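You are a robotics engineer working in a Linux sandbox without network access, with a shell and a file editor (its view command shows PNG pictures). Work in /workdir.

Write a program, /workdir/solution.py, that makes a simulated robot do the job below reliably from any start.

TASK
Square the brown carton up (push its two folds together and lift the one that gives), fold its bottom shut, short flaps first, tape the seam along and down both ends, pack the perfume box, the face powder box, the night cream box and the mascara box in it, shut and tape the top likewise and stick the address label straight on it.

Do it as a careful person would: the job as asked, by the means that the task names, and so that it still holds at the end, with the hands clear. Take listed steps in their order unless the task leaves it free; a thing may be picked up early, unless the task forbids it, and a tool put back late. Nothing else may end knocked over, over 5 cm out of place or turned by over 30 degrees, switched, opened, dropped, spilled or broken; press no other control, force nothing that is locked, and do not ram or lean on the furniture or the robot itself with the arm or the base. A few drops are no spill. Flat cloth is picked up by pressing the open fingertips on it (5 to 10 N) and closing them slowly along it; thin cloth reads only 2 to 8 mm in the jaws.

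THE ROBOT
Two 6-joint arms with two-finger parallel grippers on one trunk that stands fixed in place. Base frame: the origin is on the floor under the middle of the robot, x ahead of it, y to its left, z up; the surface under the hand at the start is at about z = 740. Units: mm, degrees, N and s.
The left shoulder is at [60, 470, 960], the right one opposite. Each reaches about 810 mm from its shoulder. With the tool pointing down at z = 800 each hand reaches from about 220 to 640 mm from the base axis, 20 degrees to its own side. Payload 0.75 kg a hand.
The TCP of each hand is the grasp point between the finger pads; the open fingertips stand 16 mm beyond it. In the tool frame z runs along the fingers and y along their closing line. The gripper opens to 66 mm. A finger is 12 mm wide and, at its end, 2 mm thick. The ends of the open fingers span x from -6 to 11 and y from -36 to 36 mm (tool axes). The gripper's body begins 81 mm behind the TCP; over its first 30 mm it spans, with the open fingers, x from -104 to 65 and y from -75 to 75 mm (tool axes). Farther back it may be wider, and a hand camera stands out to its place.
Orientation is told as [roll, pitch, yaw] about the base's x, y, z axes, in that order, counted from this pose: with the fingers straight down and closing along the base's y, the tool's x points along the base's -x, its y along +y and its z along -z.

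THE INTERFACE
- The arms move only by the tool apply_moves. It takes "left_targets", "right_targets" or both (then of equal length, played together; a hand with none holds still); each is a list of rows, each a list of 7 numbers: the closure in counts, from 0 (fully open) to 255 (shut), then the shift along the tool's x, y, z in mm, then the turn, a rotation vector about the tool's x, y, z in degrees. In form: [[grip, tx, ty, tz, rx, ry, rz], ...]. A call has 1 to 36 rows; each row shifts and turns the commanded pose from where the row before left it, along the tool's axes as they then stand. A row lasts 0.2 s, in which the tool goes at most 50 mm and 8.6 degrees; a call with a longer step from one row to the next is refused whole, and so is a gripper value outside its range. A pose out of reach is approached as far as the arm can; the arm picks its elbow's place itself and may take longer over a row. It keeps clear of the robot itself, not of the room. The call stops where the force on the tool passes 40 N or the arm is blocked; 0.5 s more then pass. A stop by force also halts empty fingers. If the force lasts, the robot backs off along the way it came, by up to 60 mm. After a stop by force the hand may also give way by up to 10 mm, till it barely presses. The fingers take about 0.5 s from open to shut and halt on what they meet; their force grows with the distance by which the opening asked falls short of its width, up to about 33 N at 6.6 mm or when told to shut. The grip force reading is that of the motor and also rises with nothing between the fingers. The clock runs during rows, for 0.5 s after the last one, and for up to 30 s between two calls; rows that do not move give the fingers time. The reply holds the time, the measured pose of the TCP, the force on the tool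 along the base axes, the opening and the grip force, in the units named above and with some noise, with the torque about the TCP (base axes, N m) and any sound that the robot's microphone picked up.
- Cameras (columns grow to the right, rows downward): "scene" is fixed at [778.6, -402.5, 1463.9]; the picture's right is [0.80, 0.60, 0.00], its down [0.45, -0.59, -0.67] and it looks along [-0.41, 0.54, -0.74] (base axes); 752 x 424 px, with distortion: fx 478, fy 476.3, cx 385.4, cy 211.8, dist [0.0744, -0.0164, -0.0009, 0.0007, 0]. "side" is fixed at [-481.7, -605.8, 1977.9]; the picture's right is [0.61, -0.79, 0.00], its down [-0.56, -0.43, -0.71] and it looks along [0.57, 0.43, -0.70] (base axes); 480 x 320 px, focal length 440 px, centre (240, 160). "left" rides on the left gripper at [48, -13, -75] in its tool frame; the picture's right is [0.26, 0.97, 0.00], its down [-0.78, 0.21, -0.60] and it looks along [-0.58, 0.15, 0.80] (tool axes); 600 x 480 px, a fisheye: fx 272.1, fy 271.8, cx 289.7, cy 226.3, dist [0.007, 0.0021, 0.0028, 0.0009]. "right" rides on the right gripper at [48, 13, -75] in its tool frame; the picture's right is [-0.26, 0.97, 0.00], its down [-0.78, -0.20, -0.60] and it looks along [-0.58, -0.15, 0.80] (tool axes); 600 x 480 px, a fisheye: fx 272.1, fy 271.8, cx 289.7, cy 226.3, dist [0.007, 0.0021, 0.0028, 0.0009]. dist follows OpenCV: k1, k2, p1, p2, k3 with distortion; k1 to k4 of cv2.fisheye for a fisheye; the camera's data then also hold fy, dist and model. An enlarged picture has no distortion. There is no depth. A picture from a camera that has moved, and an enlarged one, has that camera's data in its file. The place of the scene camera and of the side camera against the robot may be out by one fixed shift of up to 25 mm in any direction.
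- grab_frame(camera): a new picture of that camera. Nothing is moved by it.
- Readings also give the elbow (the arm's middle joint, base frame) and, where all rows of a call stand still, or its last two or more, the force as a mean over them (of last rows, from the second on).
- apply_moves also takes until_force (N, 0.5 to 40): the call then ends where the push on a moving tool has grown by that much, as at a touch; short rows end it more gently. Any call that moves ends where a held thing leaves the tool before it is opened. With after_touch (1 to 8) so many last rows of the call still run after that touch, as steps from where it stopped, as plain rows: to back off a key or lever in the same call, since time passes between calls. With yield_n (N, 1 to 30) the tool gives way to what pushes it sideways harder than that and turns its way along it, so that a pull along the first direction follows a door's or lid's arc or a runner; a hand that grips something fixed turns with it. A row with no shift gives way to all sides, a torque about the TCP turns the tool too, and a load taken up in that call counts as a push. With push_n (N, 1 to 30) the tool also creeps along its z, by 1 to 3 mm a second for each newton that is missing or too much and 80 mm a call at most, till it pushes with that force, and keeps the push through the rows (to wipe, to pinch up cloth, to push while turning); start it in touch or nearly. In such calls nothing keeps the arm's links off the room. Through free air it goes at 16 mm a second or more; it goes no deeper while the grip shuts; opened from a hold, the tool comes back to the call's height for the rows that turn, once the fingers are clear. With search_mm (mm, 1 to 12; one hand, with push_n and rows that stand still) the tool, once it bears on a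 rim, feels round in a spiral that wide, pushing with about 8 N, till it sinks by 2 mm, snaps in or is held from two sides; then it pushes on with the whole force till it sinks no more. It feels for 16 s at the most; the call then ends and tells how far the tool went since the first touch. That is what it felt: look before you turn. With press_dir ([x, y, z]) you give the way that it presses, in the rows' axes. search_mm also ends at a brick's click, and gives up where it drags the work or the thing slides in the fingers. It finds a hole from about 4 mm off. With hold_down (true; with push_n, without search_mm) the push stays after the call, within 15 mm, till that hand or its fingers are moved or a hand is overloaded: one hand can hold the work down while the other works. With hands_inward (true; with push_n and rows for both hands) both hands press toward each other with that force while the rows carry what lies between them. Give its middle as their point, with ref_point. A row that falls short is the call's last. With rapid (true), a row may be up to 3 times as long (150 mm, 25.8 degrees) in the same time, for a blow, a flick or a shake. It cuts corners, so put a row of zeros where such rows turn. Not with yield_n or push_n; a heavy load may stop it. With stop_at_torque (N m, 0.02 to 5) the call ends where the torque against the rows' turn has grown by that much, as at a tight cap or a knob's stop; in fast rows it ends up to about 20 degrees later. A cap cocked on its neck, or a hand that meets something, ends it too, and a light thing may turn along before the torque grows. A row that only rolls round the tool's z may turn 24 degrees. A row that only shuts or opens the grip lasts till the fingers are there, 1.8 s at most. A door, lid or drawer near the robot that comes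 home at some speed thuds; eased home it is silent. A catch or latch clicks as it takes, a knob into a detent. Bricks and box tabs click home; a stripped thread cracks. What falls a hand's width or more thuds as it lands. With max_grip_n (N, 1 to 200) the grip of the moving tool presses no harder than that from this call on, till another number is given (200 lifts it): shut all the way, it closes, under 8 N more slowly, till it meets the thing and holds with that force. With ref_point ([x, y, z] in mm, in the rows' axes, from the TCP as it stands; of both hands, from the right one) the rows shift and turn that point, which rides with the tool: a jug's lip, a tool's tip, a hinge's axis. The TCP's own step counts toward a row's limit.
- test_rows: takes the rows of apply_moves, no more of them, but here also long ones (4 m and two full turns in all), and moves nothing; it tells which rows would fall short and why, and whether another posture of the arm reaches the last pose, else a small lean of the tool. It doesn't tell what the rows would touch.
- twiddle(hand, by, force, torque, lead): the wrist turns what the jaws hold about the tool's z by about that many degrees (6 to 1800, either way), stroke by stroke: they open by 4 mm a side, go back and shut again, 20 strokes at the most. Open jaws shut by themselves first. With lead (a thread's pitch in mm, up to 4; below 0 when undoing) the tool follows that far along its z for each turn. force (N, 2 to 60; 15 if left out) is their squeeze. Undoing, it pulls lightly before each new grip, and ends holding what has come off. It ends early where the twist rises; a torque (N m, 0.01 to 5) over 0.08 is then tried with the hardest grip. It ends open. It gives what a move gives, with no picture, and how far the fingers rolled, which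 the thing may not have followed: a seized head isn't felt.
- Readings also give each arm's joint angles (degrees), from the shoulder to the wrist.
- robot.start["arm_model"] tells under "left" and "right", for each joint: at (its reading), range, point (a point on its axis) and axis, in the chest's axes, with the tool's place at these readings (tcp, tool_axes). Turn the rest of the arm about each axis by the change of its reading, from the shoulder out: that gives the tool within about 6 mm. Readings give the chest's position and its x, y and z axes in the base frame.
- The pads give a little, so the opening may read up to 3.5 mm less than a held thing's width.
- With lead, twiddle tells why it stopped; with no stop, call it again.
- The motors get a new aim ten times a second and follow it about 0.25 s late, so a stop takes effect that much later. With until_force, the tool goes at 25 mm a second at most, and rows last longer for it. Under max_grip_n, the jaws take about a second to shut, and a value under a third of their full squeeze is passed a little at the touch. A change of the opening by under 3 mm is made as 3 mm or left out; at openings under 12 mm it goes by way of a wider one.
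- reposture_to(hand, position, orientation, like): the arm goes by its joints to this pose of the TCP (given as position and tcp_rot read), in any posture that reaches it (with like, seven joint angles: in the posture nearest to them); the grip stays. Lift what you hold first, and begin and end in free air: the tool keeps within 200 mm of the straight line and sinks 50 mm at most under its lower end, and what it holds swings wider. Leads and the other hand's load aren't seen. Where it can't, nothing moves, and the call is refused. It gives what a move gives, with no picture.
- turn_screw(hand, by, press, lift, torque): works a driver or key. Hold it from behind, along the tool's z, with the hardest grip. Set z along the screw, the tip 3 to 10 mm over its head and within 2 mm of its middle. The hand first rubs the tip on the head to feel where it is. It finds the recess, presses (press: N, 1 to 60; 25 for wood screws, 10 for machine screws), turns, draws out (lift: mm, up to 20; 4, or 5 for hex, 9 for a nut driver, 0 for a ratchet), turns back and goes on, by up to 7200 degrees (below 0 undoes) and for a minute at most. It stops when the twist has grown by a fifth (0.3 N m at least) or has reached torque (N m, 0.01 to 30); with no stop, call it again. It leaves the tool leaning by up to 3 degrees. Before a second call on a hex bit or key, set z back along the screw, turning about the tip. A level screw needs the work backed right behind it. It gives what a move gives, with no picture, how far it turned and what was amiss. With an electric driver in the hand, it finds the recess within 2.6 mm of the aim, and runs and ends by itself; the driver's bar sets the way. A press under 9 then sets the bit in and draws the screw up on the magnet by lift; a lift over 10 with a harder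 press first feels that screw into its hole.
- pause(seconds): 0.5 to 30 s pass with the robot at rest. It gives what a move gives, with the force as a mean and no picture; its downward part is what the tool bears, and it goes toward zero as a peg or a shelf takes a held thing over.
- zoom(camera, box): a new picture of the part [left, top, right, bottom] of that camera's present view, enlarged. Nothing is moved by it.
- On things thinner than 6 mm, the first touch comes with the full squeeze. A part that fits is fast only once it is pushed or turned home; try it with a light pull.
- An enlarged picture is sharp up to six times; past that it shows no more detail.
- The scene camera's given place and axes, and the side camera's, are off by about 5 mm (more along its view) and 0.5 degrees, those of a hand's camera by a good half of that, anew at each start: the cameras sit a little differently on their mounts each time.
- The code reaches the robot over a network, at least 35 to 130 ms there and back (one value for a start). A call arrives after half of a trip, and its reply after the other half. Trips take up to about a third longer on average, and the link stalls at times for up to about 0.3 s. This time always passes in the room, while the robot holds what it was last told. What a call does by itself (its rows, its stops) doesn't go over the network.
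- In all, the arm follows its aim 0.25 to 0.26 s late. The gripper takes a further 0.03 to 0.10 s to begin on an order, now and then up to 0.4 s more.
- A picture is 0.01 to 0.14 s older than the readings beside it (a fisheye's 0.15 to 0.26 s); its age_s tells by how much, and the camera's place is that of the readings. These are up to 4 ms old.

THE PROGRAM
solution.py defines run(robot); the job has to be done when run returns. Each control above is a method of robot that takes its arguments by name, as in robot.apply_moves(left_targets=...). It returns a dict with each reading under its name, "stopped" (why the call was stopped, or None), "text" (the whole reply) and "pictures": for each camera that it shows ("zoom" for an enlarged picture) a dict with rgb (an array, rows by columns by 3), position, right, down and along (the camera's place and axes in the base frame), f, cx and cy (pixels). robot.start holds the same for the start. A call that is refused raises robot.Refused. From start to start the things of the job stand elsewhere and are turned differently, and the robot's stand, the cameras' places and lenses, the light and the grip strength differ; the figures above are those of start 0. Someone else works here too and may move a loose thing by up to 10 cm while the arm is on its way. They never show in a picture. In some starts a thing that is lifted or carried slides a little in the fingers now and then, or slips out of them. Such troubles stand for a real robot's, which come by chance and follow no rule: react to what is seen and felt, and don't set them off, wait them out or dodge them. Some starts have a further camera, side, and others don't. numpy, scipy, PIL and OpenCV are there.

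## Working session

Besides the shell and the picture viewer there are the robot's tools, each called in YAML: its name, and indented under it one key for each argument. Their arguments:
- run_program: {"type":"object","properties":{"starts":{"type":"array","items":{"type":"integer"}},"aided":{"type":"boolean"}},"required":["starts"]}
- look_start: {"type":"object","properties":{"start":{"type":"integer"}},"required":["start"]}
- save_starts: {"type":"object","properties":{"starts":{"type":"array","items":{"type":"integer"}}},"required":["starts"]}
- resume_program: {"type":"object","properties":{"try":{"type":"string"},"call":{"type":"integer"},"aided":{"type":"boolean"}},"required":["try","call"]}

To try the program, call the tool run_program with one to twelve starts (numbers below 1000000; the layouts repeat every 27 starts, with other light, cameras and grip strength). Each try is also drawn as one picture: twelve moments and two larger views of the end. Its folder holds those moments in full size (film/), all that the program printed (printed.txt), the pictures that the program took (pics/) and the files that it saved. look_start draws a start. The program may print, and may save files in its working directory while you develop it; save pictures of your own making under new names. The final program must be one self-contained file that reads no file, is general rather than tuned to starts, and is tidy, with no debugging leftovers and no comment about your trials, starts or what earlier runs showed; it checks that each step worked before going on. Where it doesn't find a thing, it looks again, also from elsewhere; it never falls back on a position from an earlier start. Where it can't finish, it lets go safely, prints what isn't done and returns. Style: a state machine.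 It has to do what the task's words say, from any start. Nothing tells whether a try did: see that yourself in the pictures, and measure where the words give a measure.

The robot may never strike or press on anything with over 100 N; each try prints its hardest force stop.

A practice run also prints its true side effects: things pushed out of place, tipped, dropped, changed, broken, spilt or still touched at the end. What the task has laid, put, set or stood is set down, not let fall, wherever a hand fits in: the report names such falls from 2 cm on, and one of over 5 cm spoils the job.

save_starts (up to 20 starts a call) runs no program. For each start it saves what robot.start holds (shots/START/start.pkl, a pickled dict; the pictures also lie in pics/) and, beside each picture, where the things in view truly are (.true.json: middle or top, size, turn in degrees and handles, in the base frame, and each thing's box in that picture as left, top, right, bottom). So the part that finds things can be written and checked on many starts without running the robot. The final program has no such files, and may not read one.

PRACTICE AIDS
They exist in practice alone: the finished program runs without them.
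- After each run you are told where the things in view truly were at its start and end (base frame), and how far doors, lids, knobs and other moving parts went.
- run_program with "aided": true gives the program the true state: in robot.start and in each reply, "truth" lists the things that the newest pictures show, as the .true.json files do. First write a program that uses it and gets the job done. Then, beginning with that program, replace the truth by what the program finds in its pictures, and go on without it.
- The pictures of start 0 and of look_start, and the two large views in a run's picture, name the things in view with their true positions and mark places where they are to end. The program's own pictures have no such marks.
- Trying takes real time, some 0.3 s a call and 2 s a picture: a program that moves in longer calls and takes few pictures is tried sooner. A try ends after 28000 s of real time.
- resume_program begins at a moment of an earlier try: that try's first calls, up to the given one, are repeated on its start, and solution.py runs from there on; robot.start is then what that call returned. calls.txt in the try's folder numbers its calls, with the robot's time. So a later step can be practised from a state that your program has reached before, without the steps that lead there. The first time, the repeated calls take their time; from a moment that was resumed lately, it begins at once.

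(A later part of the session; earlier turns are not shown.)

```bash
cd /workdir; cat dev/p_4scout.py
```

```text
# ---------------------------------------------------------------- finding things

BOXES = {"perfume box": ("purple", vec(80, 46, 34)), "night cream box": ("blue", vec(50, 50, 36)),
         "face powder box": ("pink", vec(54, 54, 24)), "mascara box": ("grey", vec(85, 24, 22))}
LABEL, LABEL_Z = vec(40, 60, 0.2), TABLE + 75.5      # its x points off the feeder
ON_FLAT = TABLE + 11      # the top of the flat carton
GUN_Z = TABLE + 29      # the gun's frame: at its handle, x toward the nose, z up as it lies
AREA = vec(200, -560), vec(640, 1280)      # the part of the table that is mapped: corner and extent
SURVEY = [(30, 60, 150), (30, 120, 120), (45, 90, -30), (45, 120, -30), (15, 150, -90),      # tilt, azimuth, roll
          (30, 150, -150), (30, -150, 180), (45, 180, 30)]
BESIDE = [(400, 320, 20, 150), (570, 320, 20, 150), (460, 500, 20, -150), (430, 580, 10, 180, -80), (620, 580, 15, 180, -80)]
MISFIT = vec(1, 0.7, 0.8, 2, 1.2, 4, 2, 2, 2, 0.25, 0.25, 0.25)      # usual size of joint offsets and camera skew


def find_flat(sight):
    """The flat carton in a single picture: (x, y, yaw), the edges found and the share of them that agrees."""
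    points = level(*AREA, 6.0, TABLE + 8)
    guess, _ = scan(sight.shows("card", points) - sight.shows("table", points), AREA[0], 6.0, (230, 340), ring=25)

    def shape(x):
        return flat_carton(lying(x, TABLE + x[3]) @ Pose(R=rot((x[4], x[5], 0))))

    x, share, _ = fit([sight], shape, np.r_[guess, 0, 0, 0], (20, 20, 8, 15, 4, 4), "card", (20, 12, 6, 3))
    return x[:3], Match(sight, shape(x), "card", 3), share


def turn_to_slit(sights, place):
    """Of the two ways round of the flat carton, the one whose dark slits the pictures show."""
    line = vec([(x, 30, 8) for x in (-105, -90, -75, -60, 60, 75, 90, 105)])
    across = line[:, None] + np.arange(-5, 6)[:, None] * EY

    def darkness(yaw):
        shades = [s.pick(s.tone, s.project(lying((*place[:2], yaw)) @ across))[..., 2] for s in sights]
        return np.median([np.ptp(shade, axis=1) for shade in shades])

    return vec(*place[:2], wrap(max((place[2], place[2] + 180), key=darkness)))


def search_carton(sights, shape, guess):
    """The numbers for a shape of the carton, moved and turned to where the pictures show card and no table."""
    x = vec(guess)
    points = lying(x).inv() @ balls_of(shape(x))[::3, :3]

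    def worth(place):
        there = lying(place) @ points
        return sum(np.mean(s.shows("card", there) - 4 * s.shows("table", there)) for s in sights)

    for pitch in (24.0, 8.0, 3.0):
        x[:3] = max((x[:3] + vec(step) * (pitch, pitch, pitch / 3) for step in product(range(-5, 6), repeat=3)
                     if pitch > 20 or np.abs(step).max() < 3), key=worth)
    return x


def calibrate(arms, sights):
    """Find the arms' joint offsets and camera skews from pictures of the flat carton.

    Returns the carton's place and, for each picture, the share of its outline that agrees."""
    places, matches, _ = zip(*[find_flat(s) for s in sights])
    yaws = vec(places)[:, 2]
    middle = min(yaws, key=lambda yaw: np.abs(wrap(yaws - yaw, 180)).sum())
    place = vec(*np.median(places, 0)[:2], middle)
    same_way = np.abs(wrap(yaws - middle)) < 90

    def settle(p):
        for arm, misfit in zip(arms, p[3:].reshape(2, 12) * MISFIT):
            arm.offset, arm.skew = np.split(misfit, 2)
        for s in sights:
            s.place()
        return [corners(flat_carton(lying(place + p[:3] + (0, 0, turn)))) for turn in (180, 0)]

    def residuals(p, scale):
        ways = settle(p)
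        return np.concatenate([softened(m.misses(ways[int(way)]), scale) / 2.5 for m, way in zip(matches, same_way)] + [p[3:]])

    p = np.zeros(27)
    for scale in (3.0, 1.5, 1.0):
        p = least_squares(residuals, p, args=(scale,), max_nfev=15).x
        settle(p)
        place, p[:3] = turn_to_slit(sights, place + p[:3]), 0
        shape, same_way = flat_carton(lying(place)), np.ones(len(sights), bool)
        matches = [Match(s, shape, "card", 3) for s in sights]
    return place, vec([np.sum(np.abs(m.misses(corners(shape))) < 1.5) / (len(m.a) + m.doubts + 10) for m in matches])


def table_ends(sights):
    """The x of the table's near edge and the y of its left end."""
    floor = level(*AREA, 4.0, TABLE)
    bare = solid(sights, floor, 2) == 0
    near = np.percentile(bare[:, np.abs(floor[0, :, 1]) < 400].argmax(0), 25)
    left = np.percentile(bare[int(near) + 5:int(near) + 80, ::-1].argmax(1), 15)
    return AREA[0][0] + 4 * near, floor[0, -1, 1] - 4 * left


def wall_beyond(end):
    return Block(Pose((500, end + 115, 1000)), (2000, 200, 1000))


class Clutter:
    """All else on the table: what no picture could see through."""

    PITCH, LOW = 8.0, 112.0

    def __init__(self, sights, known, edge, end):
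        floor = level(*AREA, self.PITCH, TABLE)
        taken = (solid(sights, floor, 2) > 0) & (floor[..., 0] > edge + 12) & (floor[..., 1] < end - 12)
        for block in known:
            taken &= block.distance(floor * (1, 1, 0) + (0, 0, block.pose.p[2])) > 6 + 0.4 * block.size[2]
        taken, height = binary_opening(taken, np.ones((2, 2))), np.zeros(taken.shape)
        for z in np.arange(8, self.LOW + 1, 8):
            taken &= solid(sights, floor + z * EZ, 2) > 0
            height[taken] = z + 4
        for i in range(1, len(height)):      # what is taller, like the poster, leans back
            height[i, taken[i]] = np.maximum(height[i - 1] + 1.95 * self.PITCH, 80)[taken[i]]
        self.height = height
        filled = height[..., None] > np.arange(0, 400, self.PITCH)
        self.field = np.float32(distance_transform_edt(~filled) - distance_transform_edt(filled) - 0.5 + filled) * self.PITCH

    def distance(self, points):
        cells = (points - (*AREA[0], TABLE)) / self.PITCH
        beyond = np.linalg.norm(cells - np.clip(cells, 0, vec(self.field.shape) - 1), axis=-1)
        return map_coordinates(self.field, np.moveaxis(cells, -1, 0), order=1, mode="nearest") + beyond * self.PITCH


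class Box(Block):
    """One of the boxes to be packed, at a place (x, y, yaw) on the table or the flat carton; it may lie on its side."""

    def __init__(self, name, place=(0, 0, 0), z=TABLE, tipped=False):
        self.name, self.place, self.z, self.tipped = name, vec(place), z, tipped
        self.foot, self.ground = lying(place, z), "table" if z == TABLE else "card"
        self.colour, size = BOXES[name]
        size = size[[0, 2, 1]] if tipped else size
        self.period = 90 if size[0] == size[1] else 180      # the turn after which it looks the same
        self.turns = range(0, 360, self.period)
        super().__init__(lying(place, z + size[2] / 2), size)

    def at(self, place, z=TABLE):
        return Box(self.name, place, z, self.tipped)

    def fitted(self, sights):
        """The box where the pictures show it, and the share of its outline that agrees."""
        place, share, _ = fit(sights, lambda x: [self.at(x, self.z)], self.place, (10, 10, 15),
                              "not " + self.ground, (9, 5, 3), 4.0, self.ground)
        return self.at(place, self.z), share

    def found(self, sights, others, area):
        """The same after a search of this area, leaving out where the other blocks are."""
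        points = level(*area, 3.0, self.pose.p[2])
        votes = np.mean([s.shows(self.colour, points) for s in sights], 0)
        body, above = (solid(sights, p) * solid(sights, p, 1, self.ground) for p in (points, points + (self.size[2] / 2 + 32) * EZ))
        for block in others:
            body *= block.distance(points * (1, 1, 0) + (0, 0, block.pose.p[2])) > 4
        score, best = body * (1 - above) * (0.3 + np.minimum(2 * votes, 1)), (self, 0.0)
        for _ in range(3):
            guess = self.at(scan(np.float32(score), area[0], 3.0, self.size[:2])[0], self.z)
            box, share = max((guess.at(guess.place + (0, 0, turn), self.z).fitted(sights) for turn in (0, 30, -30)), key=lambda fit: fit[1])
            inside = box.distance(points) < 0
            if votes[inside].sum() > 0.1 * inside.sum() and share > best[1]:
                best = box, share
            if best[1] > 0.75:
                break
            score[guess.distance(points) < 5] = 0
        return best


def fit_label(sights, guess, z=LABEL_Z, reaches=(8, 5, 3)):
    return fit(sights, lambda x: [Block(lying(x, z), LABEL)], guess, (8, 8, 10), "white", reaches, 3.0, "not white")


def feeder_blocks(label):
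    return [Block(lying(label, TABLE + 38) @ Pose((-66, 0, 0)), (110, 120, 76)), Block(lying(label, LABEL_Z), LABEL + (4, 4, 10))]


def find_label(sights, area):
    """Search the pictures for the label that hangs over the feeder's edge."""
    points = level(*area, 3.0, LABEL_Z)
    white, above, below = (np.mean([s.shows("white", points + z * EZ) for s in sights], 0) for z in (0, 45, -45))
    score = np.float32((white - np.maximum(above, below)) * solid(sights, points))
    best = None, 0.0
    for _ in range(6):
        guess, _ = scan(score, area[0], 3.0, LABEL[:2])
        score[Block(lying(guess, LABEL_Z), LABEL).distance(points) < 15] = 0
        place, share, _ = fit_label(sights, guess)
        for way in (place, place + (0, 0, 180)):
            body = feeder_blocks(way)[0].pose @ level((-40, -45), (81, 91), 10.0, 10)
            if solid(sights, body, 2).mean() > 0.9 and share > best[1]:
                best = way, share
    return best


def gun_reds(pose):
    """The red parts of the tape gun: its rounded handle and the hub of its roll."""
    handle = [Block(pose @ Pose((4, 0, 0)), (128, *section)) for section in ((21.5, 23), (17, 31), (10, 34))]
    return handle + [Block(pose @ Pose((127, 27.2, 25), rot(a * EZ)), (75.6, 15, 0.5)) for a in np.arange(0, 180, 22.5)]


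def gun_blocks(pose):
    return [Block(pose @ Pose((4, 0, -6)), (130, 24, 46)), Block(pose @ Pose((127, 27, 0)), (108, 108, 58)),
            Block(pose @ Pose((205, -10, 0), rot(-45 * EZ)), (100, 45, 58))]


def fit_gun(sights, guess, reaches=(10, 6, 3)):
    return fit(sights, lambda x: gun_reds(lying(x, GUN_Z)), guess, (10, 10, 6), "red", reaches, 4.0, "not red")


def find_gun(sights, area):
    """Search the pictures for the red hub, then for the handle beside it."""
    def redness(points):
        votes = vec([s.shows("red", points) for s in sights]).sum(0)
        return np.float32(votes / (votes + 0.5 + 3 * sum(s.shows("table", points) for s in sights)))

    hub, _ = scan(redness(level(*area, 4.0, GUN_Z + 25)), area[0], 4.0, (64, 64), (0,))
    places = [place_of(lying((*hub[:2], yaw)) @ Pose((-127, -27, 0))) for yaw in range(0, 360, 3)]
    handle = level((-55, -6), (115, 13), 6.0, 5)
    return fit_gun(sights, max(places, key=lambda x: redness(lying(x, GUN_Z) @ handle).mean()))[:2]


class Scout:
    """Takes the hand cameras to where they see."""

    def __init__(self, rig, room):
        self.rig, self.room = rig, room

    def shot(self, arm):
        self.rig.note(self.rig.robot.pause(seconds=0.5))
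        return Sight(self.rig.robot.grab_frame(camera=arm.name)["pictures"][arm.name], arm)

    @staticmethod
    def looking(arm, target, distance, tilt, azimuth, roll):
        """The tool pose whose camera looks at the target past the fingertips; angles count toward the arm's own side."""
        away = rot(arm.side * azimuth * EZ) @ vec(sind(tilt), 0, cosd(tilt))
        back = rot(arm.side * roll * EZ) @ ((arm.points[1] - target) * (1, 1, 0))
        return Pose(target + distance * away, tool_axes(-away, x=back) @ rot(16 * EY)) @ Pose((-48, 13 * arm.side, 75))

    def look(self, arm, target, distance, tilt, azimuth, roll=0):
        """A picture of the target from about there, as a list; it is empty if the arm cannot get there."""
        other = self.room.partner(arm)
        for lean, swing, spin in sorted(product((0, 12, -12, 24), (0, 20, -20, 45, -45), (0, 30, -30, 70, -70)),
                                        key=lambda change: np.abs(change) @ (2, 1.5, 1)):
            hand = self.looking(arm, vec(target), distance, tilt + lean, azimuth + swing, roll + spin)
            for q in arm.postures(hand) if hand.back(arm.lengths[2]).p[0] > 160 else ():      # nearer, the wrist would meet the trunk
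                if 20 < q[4] < 120 and q[1] < 56 and np.abs(q[[3, 5]]).max() < 165 and self.room.clearance(arm, [q], 66, other) > 25:
                    try:
                        self.room.travel(arm, q, 0)
                    except Trouble:
                        return []
                    return [self.shot(arm)]
        return []

    def look_round(self, arms, target, views, distance=300):
        """Pictures of the target by these arms, one after the other, each of which ends parked."""
        sights = []
        self.park(*arms)
        for arm in arms:
            for view in views:
                sights += self.look(arm, target, distance, *view)
            self.park(arm)
        return sights

    def park(self, *arms):
        for arm in arms:
            if np.abs(arm.q_goal - PARK).max() > 5:
                self.room.travel(arm, PARK)

    def survey(self):
        """Pictures from all round the flat carton, and of the table to both sides."""
        self.park(*self.rig.arms)
        round_carton, beside, middle = [], [], None
        for arm in self.rig.arms:
            for x, y, *view in BESIDE[:5 if arm.side > 0 else 3]:
                beside += self.look(arm, (x, y * arm.side, TABLE), 340, *view)
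            for x, y in ((440, 60), (520, 0), (400, 200)) if middle is None else ():
                found = [find_flat(s) for s in self.look(arm, (x, y * arm.side, TABLE), 340, 25, 110)]
                if found and found[0][2] > 0.6:
                    middle = vec(*found[0][0][:2], TABLE)
                    break
            if middle is None:
                raise Trouble("the flat carton is not to be seen")
            for view in SURVEY:
                round_carton += self.look(arm, middle, 285, *view)
            self.park(arm)
        return round_carton, beside
```

```bash
cd /workdir; sed -n 1,480p dev/p_6job.py
```

```text
# ---------------------------------------------------------------- the job

TRIES = 5      # of one state
BACK_TO = {"find_things": "survey", "clear": "search_box", "square": "drag", "hold_short_flaps": "fold_short_flaps",
           "trap_short_flaps": "fold_short_flaps", "fold_long_flaps": "press_left_flap", "shut_lid": "press_left_flap",
           "start_tape": "put_gun_back", "run_tape": "put_gun_back", "check_tape": "press_left_flap", "pack": "search_box",
           "lay_label": "take_label"}
"""Where the job is taken up again after a state has failed, if not at that state."""


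class Job:
    """The state machine: each state does one step, checks it and names the next state."""

    def __init__(self, robot):
        self.rig = Rig(robot)
        self.left, self.right = self.rig.arms
        self.room = Room(self.rig)
        self.scout = Scout(self.rig, self.room)
        self.state = self.again = "survey"
        self.troubles, self.strokes = Counter(), 0
        self.holding, self.taken = dict.fromkeys(self.rig.arms), {}
        self.boxes, self.sought, self.piles = {}, None, Counter()
        self.to_do = ["square the carton up", "shut and tape its bottom", *["pack the " + name for name in PACKING],
                      "shut and tape its top", "stick the label straight on it"]

    def advance(self):
        state = self.state
        self.room.leeway = 4 + 2 * self.troubles[state]
        try:
            self.state = getattr(self, state)()
        except (Trouble, self.rig.robot.Refused) as why:
            print("%s: %s" % (state, why))
            self.troubles[state] += 1
            if state != "back_off":
                self.again = BACK_TO.get(state, state) if self.troubles[state] < TRIES else "give_up"
            self.state = "back_off" if self.troubles["back_off"] + self.troubles["give_up"] < 2 * TRIES else "done"

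    def tick(self, step):
        self.to_do = [other for other in self.to_do if other != step]
        self.troubles.clear()

    def back_off(self):
        """After a step that failed, put a box or the carton back and get the hands off the work, unless they are needed."""
        for arm in self.rig.arms:
            name, held = self.holding[arm], arm.grip == SHUT and arm.width > 0.8
            if name == "gun" and held:
                self.rig.move(arm, arm.pose.shifted(max(TABLE + 330 - arm.pose.p[2], 0) * EZ), step=15)
            elif name in self.taken and held:
                self.put_back(arm)
            elif name not in ("lid", "label"):
                if name in self.boxes:
                    self.note_box(self.boxes[name].at(place_of(arm.pose)))
                elif name:
                    self.room.blocks[name] = self.taken[name][1]
                self.holding[arm], self.room.carried[arm], arm.load = None, np.zeros((0, 4)), NO_LOAD
                if arm.pose.p[2] < TABLE + 260:
                    if arm.grip > 200:
                        self.rig.set_grip({arm: opening(arm.width + 14)})
                    ways = [way for way in (arm.pose.back(35), arm.pose.back(35).shifted(40 * EZ)) if arm.slack(way) > 3]
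                    self.rig.move(arm, arm.goal, *ways, step=15)
        return self.again

    def put_back(self, arm):
        """Set what the hand holds down where it was taken."""
        name = self.holding[arm]
        hand, thing = self.taken[name]
        self.room.enter(arm, [from_above(hand, 50)], None, tuple(self.room.blocks)[1:])
        self.rig.move(arm, hand, step=6)
        self.let_go(arm, arm.width + 14, hand.back(45))
        self.room.blocks[name] = thing

    def give_up(self):
        """Put the gun back, let go of the lid and get both hands clear."""
        self.put_gun_back()
        self.holding[self.right] = None
        self.back_off()
        return "finish"

    def finish(self):
        self.scout.park(*self.rig.arms)
        return "done"

    def take_up(self, arm, name, hand, height):
        """Lift the thing that the hand has gripped at this pose."""
        thing = self.room.blocks.pop(name)
        self.holding[arm], self.taken[name] = name, (hand, thing)
        self.room.carried[arm] = placed(hand.inv(), thinned(balls_of(getattr(thing, "blocks", [thing])), 18))
        self.rig.move(arm, hand.shifted(height * EZ), step=15)

    def let_go(self, arm, width, *ways, step=15):
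        self.rig.set_grip({arm: opening(width)})
        self.holding[arm], self.room.carried[arm] = None, np.zeros((0, 4))
        self.rig.move(arm, *ways, step=step)

    # ---- finding out where things are

    def survey(self):
        self.room.blocks.update(things=Block(Pose((700, 0, TABLE)), (1000, 3000, 200)),
                                poster=Block(Pose((880, 0, 900)), (400, 3000, 400)), wall=wall_beyond(620))
        round_carton, beside = self.scout.survey()
        self.flat, shares = calibrate(self.rig.arms, round_carton)
        print("flat", self.flat, shares.min())  # DEV
        for arm in self.rig.arms:
            arm.q_goal = arm.q + arm.offset
            if sum(s.arm is arm and share > 0.6 for s, share in zip(round_carton, shares)) < 6:
                raise Trouble("the pictures of the flat carton do not agree")
        self.sights = round_carton + beside
        for s in self.sights:
            s.place()
        return "find_things"

    def find_things(self):
        sights, blocks = self.sights, self.room.blocks
        edge, end = table_ends(sights)
        area = vec(edge + 8, end - 1080), vec(520, 1070)

        def sure(name, found, least):
            print(name, getattr(found[0], "place", found[0]), round(found[1], 2))  # DEV
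            if found[1] < least:
                raise Trouble("the %s is not to be seen" % name)
            return found[0]

        self.gun = self.gun_home = lying(sure("tape gun", find_gun(sights, area), 0.3), GUN_Z)
        self.label = sure("label", find_label(sights, area), 0.25)
        known = {"carton": flat_carton(lying(self.flat)), "gun": gun_blocks(self.gun), "feeder": feeder_blocks(self.label)}
        for name in BOXES:
            self.boxes[name] = sure(name, Box(name).found(sights, sum(known.values(), []), area), 0.5)
            known[name] = [self.boxes[name]]
        del blocks["things"], blocks["poster"]
        blocks.update(clutter=Clutter(sights, sum(known.values(), []), edge, end), gun=Group(known["gun"]),
                      feeder=Group(known["feeder"]), wall=wall_beyond(end))
        self.plan = Plan(self.rig, self.room, edge, self.flat, self.gun)
        blocks.update(self.boxes, carton=Group(known["carton"]))
        self.sights = []
        return "clear"

    def note_box(self, box):
        self.boxes[box.name] = self.room.blocks[box.name] = box

    @property
    def lies_flat(self):
        return "square the carton up" in self.to_do

    def search_box(self):
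        """Look for the box last handled, round where it was and then all over the table; it may have fallen on its side."""
        blocks, name = self.room.blocks, self.sought
        last, then = self.boxes[name].foot.p, "clear" if self.lies_flat else "pack"
        others = [box for box in self.boxes.values() if box.name != name] + blocks["gun"].blocks + blocks["feeder"].blocks
        levels = [(TABLE, others + blocks["carton"].blocks)] + [(ON_FLAT, others)] * self.lies_flat
        blocks[name] = Block(Pose(last), (260, 260, 100))
        near = [last], (last[:2] - 170, vec(340, 340))
        all_over = [(x, y, TABLE) for y in (-220, 50, 300, 500) for x in (400, 560)], (vec(self.plan.edge, -400), vec(480, 1080))
        sights = [] if self.lies_flat else self.scout.look_round([self.left], self.carton.p, ((15, 110),))
        if sights and self.note_packed(name, *sights):
            return then
        for targets, area in (near, all_over):
            for target in targets:
                arm = self.left if target[1] > 30 else self.right
                sights += self.scout.look_round([arm], target, ((10, 150), (35, 100), (35, -150)), 280)
            finds = [Box(name, z=z, tipped=tipped).found(sights, taken, area) for z, taken in levels for tipped in (False, True)]
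            print("   search", name, *["%s %.2f" % (b.place.round(), s) for b, s in finds])  # DEV
            finds = [(box, share) for box, share in finds if box.z == TABLE or blocks["carton"].distance(box.foot.p) < 10]
            box, share = max(finds, key=lambda find: find[1] - 0.05 * find[0].tipped)
            if share > 0.5:
                self.note_box(box)
                return then
        raise Trouble("the %s is not to be seen" % name)

    def measure_carton(self, sights, shape, guess, spread):
        """Fit the carton's shape to the pictures, and keep clear of it from now on."""
        x, share, error = fit(sights, shape, guess, spread, "card", (16, 10, 6, 3))
        print("   carton", x, round(share, 2), error)  # DEV
        if share < 0.75:
            x, share, error = fit(sights, shape, search_carton(sights, shape, guess), spread, "card", (16, 10, 6, 3))
            print("   carton searched", x, round(share, 2), error)  # DEV
        if share < 0.6 or error[:3].max() > 3:
            raise Trouble("the carton is not as it should be")
        self.room.blocks["carton"] = Group(shape(x))
        return x

    # ---- handling the boxes

    def reach_box(self, arm, box, paths, grip):
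        """Go to the beginning of the best of these paths at a box and measure that anew; returns the path's number and the box."""
        but = (box.name, "table", "carton") if self.lies_flat else (box.name, "table")
        rank = self.room.enter(arm, [[box.foot @ pose for pose in path] for path in paths], grip, but)
        seen, share = box.fitted([self.scout.shot(arm)])
        print("   box", box.name, seen.place - box.place, round(share, 2))  # DEV
        if share < 0.45:
            raise Trouble("the %s is not where it was" % box.name)
        self.note_box(seen)
        return rank, seen

    def take_box(self, arm, box, grips):
        """Pick a box up with the best of these grips; returns that one's number."""
        rank, box = self.reach_box(arm, box, [head_on(grip, 90) for grip in grips], OPEN)
        hand = box.foot @ grips[rank]
        self.rig.settle({arm: hand.back(38)})
        self.rig.move(arm, hand, step=10)
        self.rig.set_grip({arm: SHUT}, 12)
        self.check_held(arm, box)
        self.take_up(arm, box.name, hand, 50)
        return rank

    @staticmethod
    def check_held(arm, box):
        if not -6 < arm.width - box.size[1] < 3:
            raise Trouble("the %s is not in the %s hand" % (box.name, arm.name))

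    def set_box(self, arm, box, grip, height=45.0):
        """Set the held box down so that it is this one."""
        hand = box.foot @ grip
        self.room.enter(arm, [from_above(hand, height)], None)
        self.rig.settle({arm: hand.shifted(0.25 * height * EZ)}, 2.0)
        self.rig.move(arm, hand.shifted(-EZ), step=5)
        self.check_held(arm, box)
        self.let_go(arm, box.size[1] + 14, hand.back(25), hand.back(25).shifted((height - 15) * EZ))
        self.note_box(box)
        self.troubles.clear()

    def relay_place(self, box, lean):
        """Where on the flat carton the right hand can set a box so that the left one reaches it."""
        places = [place_of(lying(self.flat) @ lying((x, y, 0), 0)) * (1, 1, 0) + (0, 0, 90) for x in (-70, 0, 70) for y in range(-125, 126, 25)]
        return max((box.at(place, ON_FLAT) for place in places),
                   key=lambda b: min(self.right.slack(b.foot @ box_grip(b, lean)), self.left.slack(b.foot @ box_grip(b, 30, 180))))

    def turn_box(self, arm, box, paths):
        """Push a box round that lies too far off, or too near something, to be gripped as it is."""
        rank, box = self.reach_box(arm, box, paths, SHUT)
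        self.pushed = [b for p, b in Plan.tried if p is paths[rank]][0]; print("   pushed to", self.pushed.place)  # DEV
        above, *hands = [box.foot @ pose for pose in paths[rank]]
        self.rig.settle({arm: above.shifted(-20 * EZ)})
        self.rig.move(arm, *hands, step=6)

    def fetch(self, box):
        """Take a box one step toward a place where it can wait: turn it, hand it over or set it there; returns the next state."""
        left, right, self.sought = self.left, self.right, box.name
        room = {arm: self.plan.grip_room(arm, box) for arm in (left, right)}
        arm = left if room[left] > min(room[right], 6) else right
        if room[arm] < 0:
            arm = left if box.place[1] > 0 else right
        self.scout.park(right if arm is left else left)
        pushes = self.plan.pushes(arm, box) if room[arm] < 0 else []
        if pushes:
            self.count_stroke("the %s does not turn" % box.name)
            self.turn_box(arm, box, pushes)
            return "search_box"
        facing = bearing(arm, box.place) - box.place[2]
        ways = list(product(BOX_LEANS, sorted(box.turns, key=lambda turn: abs(wrap(turn - facing)))))
        if arm is right:
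            ways = [way for way in ways if arm.slack(self.relay_place(box, way[0]).foot @ box_grip(box, way[0])) > 15]
        lean, _ = ways[self.take_box(arm, box, [box_grip(box, *way) for way in ways])]
        grip = box_grip(box, lean)
        self.set_box(arm, self.plan.waiting_place(box, grip) if arm is left else self.relay_place(box, lean), grip)
        return self.state

    def count_stroke(self, or_else):
        """Keep a step that is repeated till it has worked from going on for ever."""
        self.strokes += 1
        if self.strokes % 14 == 0:
            raise Trouble(or_else)

    def clear(self):
        """Move the boxes that are in the way or out of the left hand's reach."""
        for box in sorted(self.boxes.values(), key=lambda box: (-box.z, -box.place[1])):
            if box.z > TABLE or min(self.plan.waiting_room(box)) < 3:
                return self.fetch(box)
        self.strokes = 0
        return "drag"

    # ---- squaring the carton up

    def drag(self):
        """Slide the flat carton to where there is room to square it."""
        sights = self.scout.look_round(self.rig.arms, (*self.flat[:2], TABLE), [(25, 110)], 320)
        place = max((find_flat(s) for s in sights), key=lambda found: found[2])[0]
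        self.flat = self.measure_carton(sights, lambda x: flat_carton(lying(x)), turn_to_slit(sights, place), (10, 10, 5))
        stops = [end for _, end in self.plan.drag_legs(self.flat)]
        self.count_stroke("the flat carton does not follow the fingers")
        if np.abs((stops[-1] - self.flat) * (1, 1, 3)).max() < 3 + self.strokes:
            self.strokes = 0
            return "square"
        self.stroke(self.flat, next((stop for stop in stops if np.abs((stop - self.flat) * (1, 1, 3)).max() > 18), stops[-1]))
        return "drag"

    def stroke(self, start, end):
        """Press two fingertips on the flat carton and move it; a single one can only shift it."""
        rig, tracks = self.rig, {}
        offsets = {arm: drag_offset(arm, start, end) for arm in rig.arms}
        slack = {arm: drag_slack(arm, start, end) for arm in rig.arms}
        if min(slack.values()) < -1:
            offsets, end = {max(slack, key=slack.get): np.zeros(3)}, vec(*end[:2], start[2])
        for arm, offset in offsets.items():
            options = [dragging(arm, start, end, offset, lean) for lean in (13, 3)]
            tracks[arm] = options[self.room.enter(arm, [from_above(t[0], 40) + t[1:] for t in options], SHUT)]
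        rig.move_all({arm: [track[0].shifted(4 * EZ)] for arm, track in tracks.items()}, 12)
        rig.play({arm: track[:1] * 3 + track[1:] + track[-1:] for arm, track in tracks.items()},
                 pushes={arm: [(-newtons * EZ, TIP) for newtons in (2, 4, 5)]
                         + [(5 * (unit(b.p - a.p) - EZ), TIP) for a, b in zip(track, track[1:])]
                         for arm, track in tracks.items()})
        print("   stroke", start, end, *[(arm.pose.p - track[-1].p, arm.force) for arm, track in tracks.items()])  # DEV
        self.flat, self.room.blocks["carton"] = end, Group(flat_carton(lying(end)))
        rig.move_all({arm: [track[-1].shifted(d * EZ) for d in (4, 40)] for arm, track in tracks.items()}, 15)

    def square(self):
        """Push the carton's folds together and lift the right one, till its walls have been past square."""
        rig, frame, left, right = self.rig, lying(self.flat), self.left, self.right
        tips = dict(zip(rig.arms, FOLD_TIPS))
        harder = 1.3 if self.troubles["square"] else 1.0

        def hands(key=SQUARING[0], **where):
            return {arm: frame @ pose for arm, pose in zip(rig.arms, squaring(key, **where))}

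        def tips_at(axis):
            return vec([(frame.inv() @ arm.pose @ tips[arm])[axis] for arm in rig.arms])

        def press(keys, least=0.0, **where):
            forces = {left: [(0, -max(harder * key[1], least), -3) for key in keys],
                      right: [(0, harder * key[1], -key[2]) for key in keys]}
            rig.play({arm: [hands(key, **where)[arm] for key in keys] for arm in rig.arms},
                     pushes={arm: [(frame.R @ force, tips[arm]) for force in forces[arm]] for arm in rig.arms})

        slack, outside = (2, 0, *SQUARING[0][2:]), hands(folds=(177, -176))
        for arm, width in ((left, 0), (right, FOLD_JAWS)):
            self.room.enter(arm, [from_above(outside[arm]) + [hands(key)[arm] for key in SQUARING]], opening(width))
        rig.settle({arm: pose.shifted(14 * EZ) for arm, pose in outside.items()}, 1.5)
        rig.play({arm: sample(arm.goal, [pose] * 3, 4) for arm, pose in outside.items()},
                 pushes={arm: (-6 * EZ, tips[arm]) for arm in rig.arms})
        where = dict(rests=tips_at(2), folds=tips_at(1)[1] + vec(342, 0))
        if np.any(where["rests"] > (8, 13)):
            raise Trouble("a finger has landed on the carton")
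        for newtons in (3, 5, 7, 9, 11, 13):
            rig.move(left, hands(**where)[left], step=2, push=(frame.R @ (0, -newtons, -3), CORNER))
            if np.ptp(tips_at(1)) < 345:
                break
        press(stepped([slack, SQUARING[0]], 8), newtons + 1, **where)
        print("   met", newtons, where, tips_at(1), tips_at(2))  # DEV
        if np.ptp(tips_at(1)) < 330:
            raise Trouble("a finger has slipped off its fold")
        where["folds"] = tips_at(1)
        press(stepped(SQUARING[:3], 6) + SQUARING[2:3], **where)
        print("   16", np.hypot(np.ptp(tips_at(1)), np.ptp(tips_at(2))) - np.ptp(where["folds"]), tips_at(2))  # DEV
        press(stepped(SQUARING[2:4], 6) + SQUARING[3:4], **where)
        closer = np.ptp(where["folds"]) - np.hypot(np.ptp(tips_at(1)), np.ptp(tips_at(2)))
        print("   closer", closer, tips_at(2))  # DEV
        if not 5 < closer < 24:
            press(stepped([SQUARING[3], SQUARING[0], slack], 8), **where)
            raise Trouble("the carton did not give")
        press(stepped(SQUARING[3:], 5) + SQUARING[-1:], **where)
        print("   top", tips_at(1), tips_at(2))  # DEV
        self.overbend(frame, where["folds"][0])
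        return "stand_up"

    def overbend(self, frame, fold):
        """Let the left hand take the carton over from above and press it far past square, so that it springs back to it."""
        rig, left, right = self.rig, self.left, self.right

        def press(keys):
            rig.play({left: [frame @ overbending(key, fold) for key in keys]},
                     pushes={left: [(frame.R @ (0, along, -down), TIP) for _, along, down, _ in keys]})

        rig.move(left, *[frame @ pose for pose in round_the_top(fold)], step=15)
        press(stepped([(104, 0, 0, 25), (104, 0, 0, 0), OVERBENDING[0]], 4))
        rig.move(right, right.goal.back(15), right.goal.back(60), step=10)
        tell("R off")  # DEV
        press(stepped(OVERBENDING[:4], 5))
        print("   over", frame.inv() @ left.pose @ vec(10, 0, 16))  # DEV
        press(stepped(OVERBENDING[3:], 5))
        self.room.blocks["carton"] = Group(flat_carton(frame, 86))

    def stand_up(self):
        """Take the carton by its upper bottom flap and stand it on its top flaps."""
        rig, right = self.rig, self.right
        sights = self.scout.look_round(rig.arms, lying(self.flat) @ vec(0, 70, 70), [(30, 110), (50, 170, 30)], 320)
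        x = self.measure_carton(sights, lambda x: carton_blocks(lying_middle(lying(x), x[3]), x[3], (x[4], 0, 0, 0)),
                                (*self.flat, 85, 0), (12, 12, 6, 15, 3))
        self.flat, shear = x[:3], x[3]
        if shear < 20:
            self.count_stroke("the carton springs back flat")
            return "drag"
        if shear < 70:
            raise Trouble("the carton has not stayed square")
        grip, path = lifting(right, self.flat, shear, x[4])
        self.room.enter(right, [path], opening(36), ("carton", "table", "deck"))
        _, before, hand, _ = path
        rig.settle({right: before})
        rig.move(right, hand, step=10)
        rig.set_grip({right: SHUT})
        self.check_flap(right)
        self.take_up(right, "carton", hand, 130)
        self.carton = lying(self.plan.station, TABLE + ON_FLAPS)
        stood = self.carton @ grip
        self.room.enter(right, [from_above(stood, 90)], None)
        self.check_flap(right)
        tell('hanging')  # DEV
        rig.move(right, stood, step=8)
        self.let_go(right, 24, stood.shifted(50 * EZ))
        self.room.blocks["carton"] = Group(carton_blocks(self.carton))
        self.stance, self.shear, self.flaps = Pose(ON_FLAPS * EZ), shear, np.zeros(4)
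        self.tick("square the carton up")
        return "crease_flaps"

    @staticmethod
    def check_flap(arm):
        print("   flap", arm.width)  # DEV
        if not 0.8 < arm.width < 7:
            raise Trouble("the flap is not in the %s hand" % arm.name)

    # ---- shutting the carton

    @property
    def turned(self):
        """Whether the carton has been turned over, so that its top flaps are the open ones."""
        return self.stance.p[2] < ON_FLAPS

    def see_carton(self, arms, views=((30, 110), (55, 170, 30)), down=()):
        """Measure where the carton is and how its flaps stand, some of which should be down; returns the pictures."""
        down = np.isin(ALL_FLAPS, down)
        sights = self.scout.look_round(arms, self.carton @ (30 * EZ), views, 330)
        x = self.measure_carton(sights, lambda x: carton_blocks(lying(x) @ self.stance, x[3], x[4:], [90 * self.turned] * 4),
                                (*place_of(self.carton @ self.stance.inv()), self.shear, *np.where(down, 90, self.flaps)),
                                (10, 10, 5, 3, *np.where(down, 3, 12)))
        self.carton, self.shear, self.flaps = lying(x) @ self.stance, x[3], np.where(down, self.flaps, x[4:])
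        check_carton(self)  # DEV
        if np.any(x[4:][down] < 80):
            raise Trouble("the flaps are not down")
        return sights

    def press(self, rows):
        """Play rows of a pose and a push of the fingertips, both in the carton's frame."""
        self.rig.play({arm: [self.carton @ pose for pose, _ in steps] for arm, steps in rows.items()},
                      pushes={arm: [(self.carton.R @ force, TIP) for _, force in steps] for arm, steps in rows.items()})

    def enter(self, arm, poses, grip):
        """Go to the first of these poses of the carton's frame, so that the arm can follow them all."""
        self.room.enter(arm, [[self.carton @ pose for pose in poses]], grip)

    def enter_any(self, arm, path, choices, grip):
        """The same for the path of the first choice that suits the arm; returns that choice."""
        return choices[self.room.enter(arm, [[self.carton @ pose for pose in path(choice)] for choice in choices], grip)]

    def move(self, arm, *poses, **options):
        self.rig.move(arm, *[self.carton @ pose for pose in poses], **options)

    def push_flap(self, arm, hand, which, start, end, newtons):
        """Push a flap on, with as much force as it takes, while the other hand's grip bears the sideways push; returns the force."""
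        holder = self.right if arm is self.left else self.left
        angles = [*np.linspace(start, end, int(abs(end - start) / 9) + 2), end]
        for leg in zip(angles, angles[1:]):
            tips = [self.carton @ hand(angle) for angle in np.linspace(*leg, 3)[1:]]
            way = self.carton.R @ into_flap(which, leg[1], 1.0)
            self.rig.play({arm: tips, holder: [holder.goal]},
                          pushes={arm: (newtons * way, TIP), holder: (newtons * way * (-1, -1, 0), holder.goal.inv() @ tips[-1] @ TIP)})
            behind = arm.goal @ TIP - arm.pose @ TIP + (holder.pose.p - holder.goal.p) * (1, 1, 0)
            print(" %d:%.1f(%d,%d)" % (leg[1], newtons, (arm.goal @ TIP - arm.pose @ TIP) @ way, (holder.pose.p - holder.goal.p) @ way), end="")  # DEV
            newtons = np.clip(newtons + behind @ way / 6, -14, 14)
        return newtons

    @staticmethod
    def check_arrived(or_else, *arms):
        if any(arm.pose.gap(arm.goal)[0] > 14 for arm in arms):
            raise Trouble(or_else)

    def note_flaps(self, *angles):
        self.flaps = vec(angles)
        self.room.blocks["carton"] = Group(carton_blocks(self.carton, self.shear, angles, [90 * self.turned] * 4))

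    def crease_flaps(self):
        """Bend each short flap between the fingers; a push on them as they are would shear the carton flat."""
        rig, left = self.rig, self.left
        self.see_carton(rig.arms)
        for which in (NEAR, FAR):
            if self.flaps[which] > SPRUNG - 5:
                continue
            angles = np.r_[np.linspace(self.flaps[which], CREASED, 9), np.linspace(CREASED, SPRUNG, 4)]
            grips = [creasing(which, angle, self.shear) for angle in angles]
            self.enter(left, [grips[0].back(55), *grips, grips[-1].back(55)], opening(40))
            self.move(left, grips[0], step=10)
```

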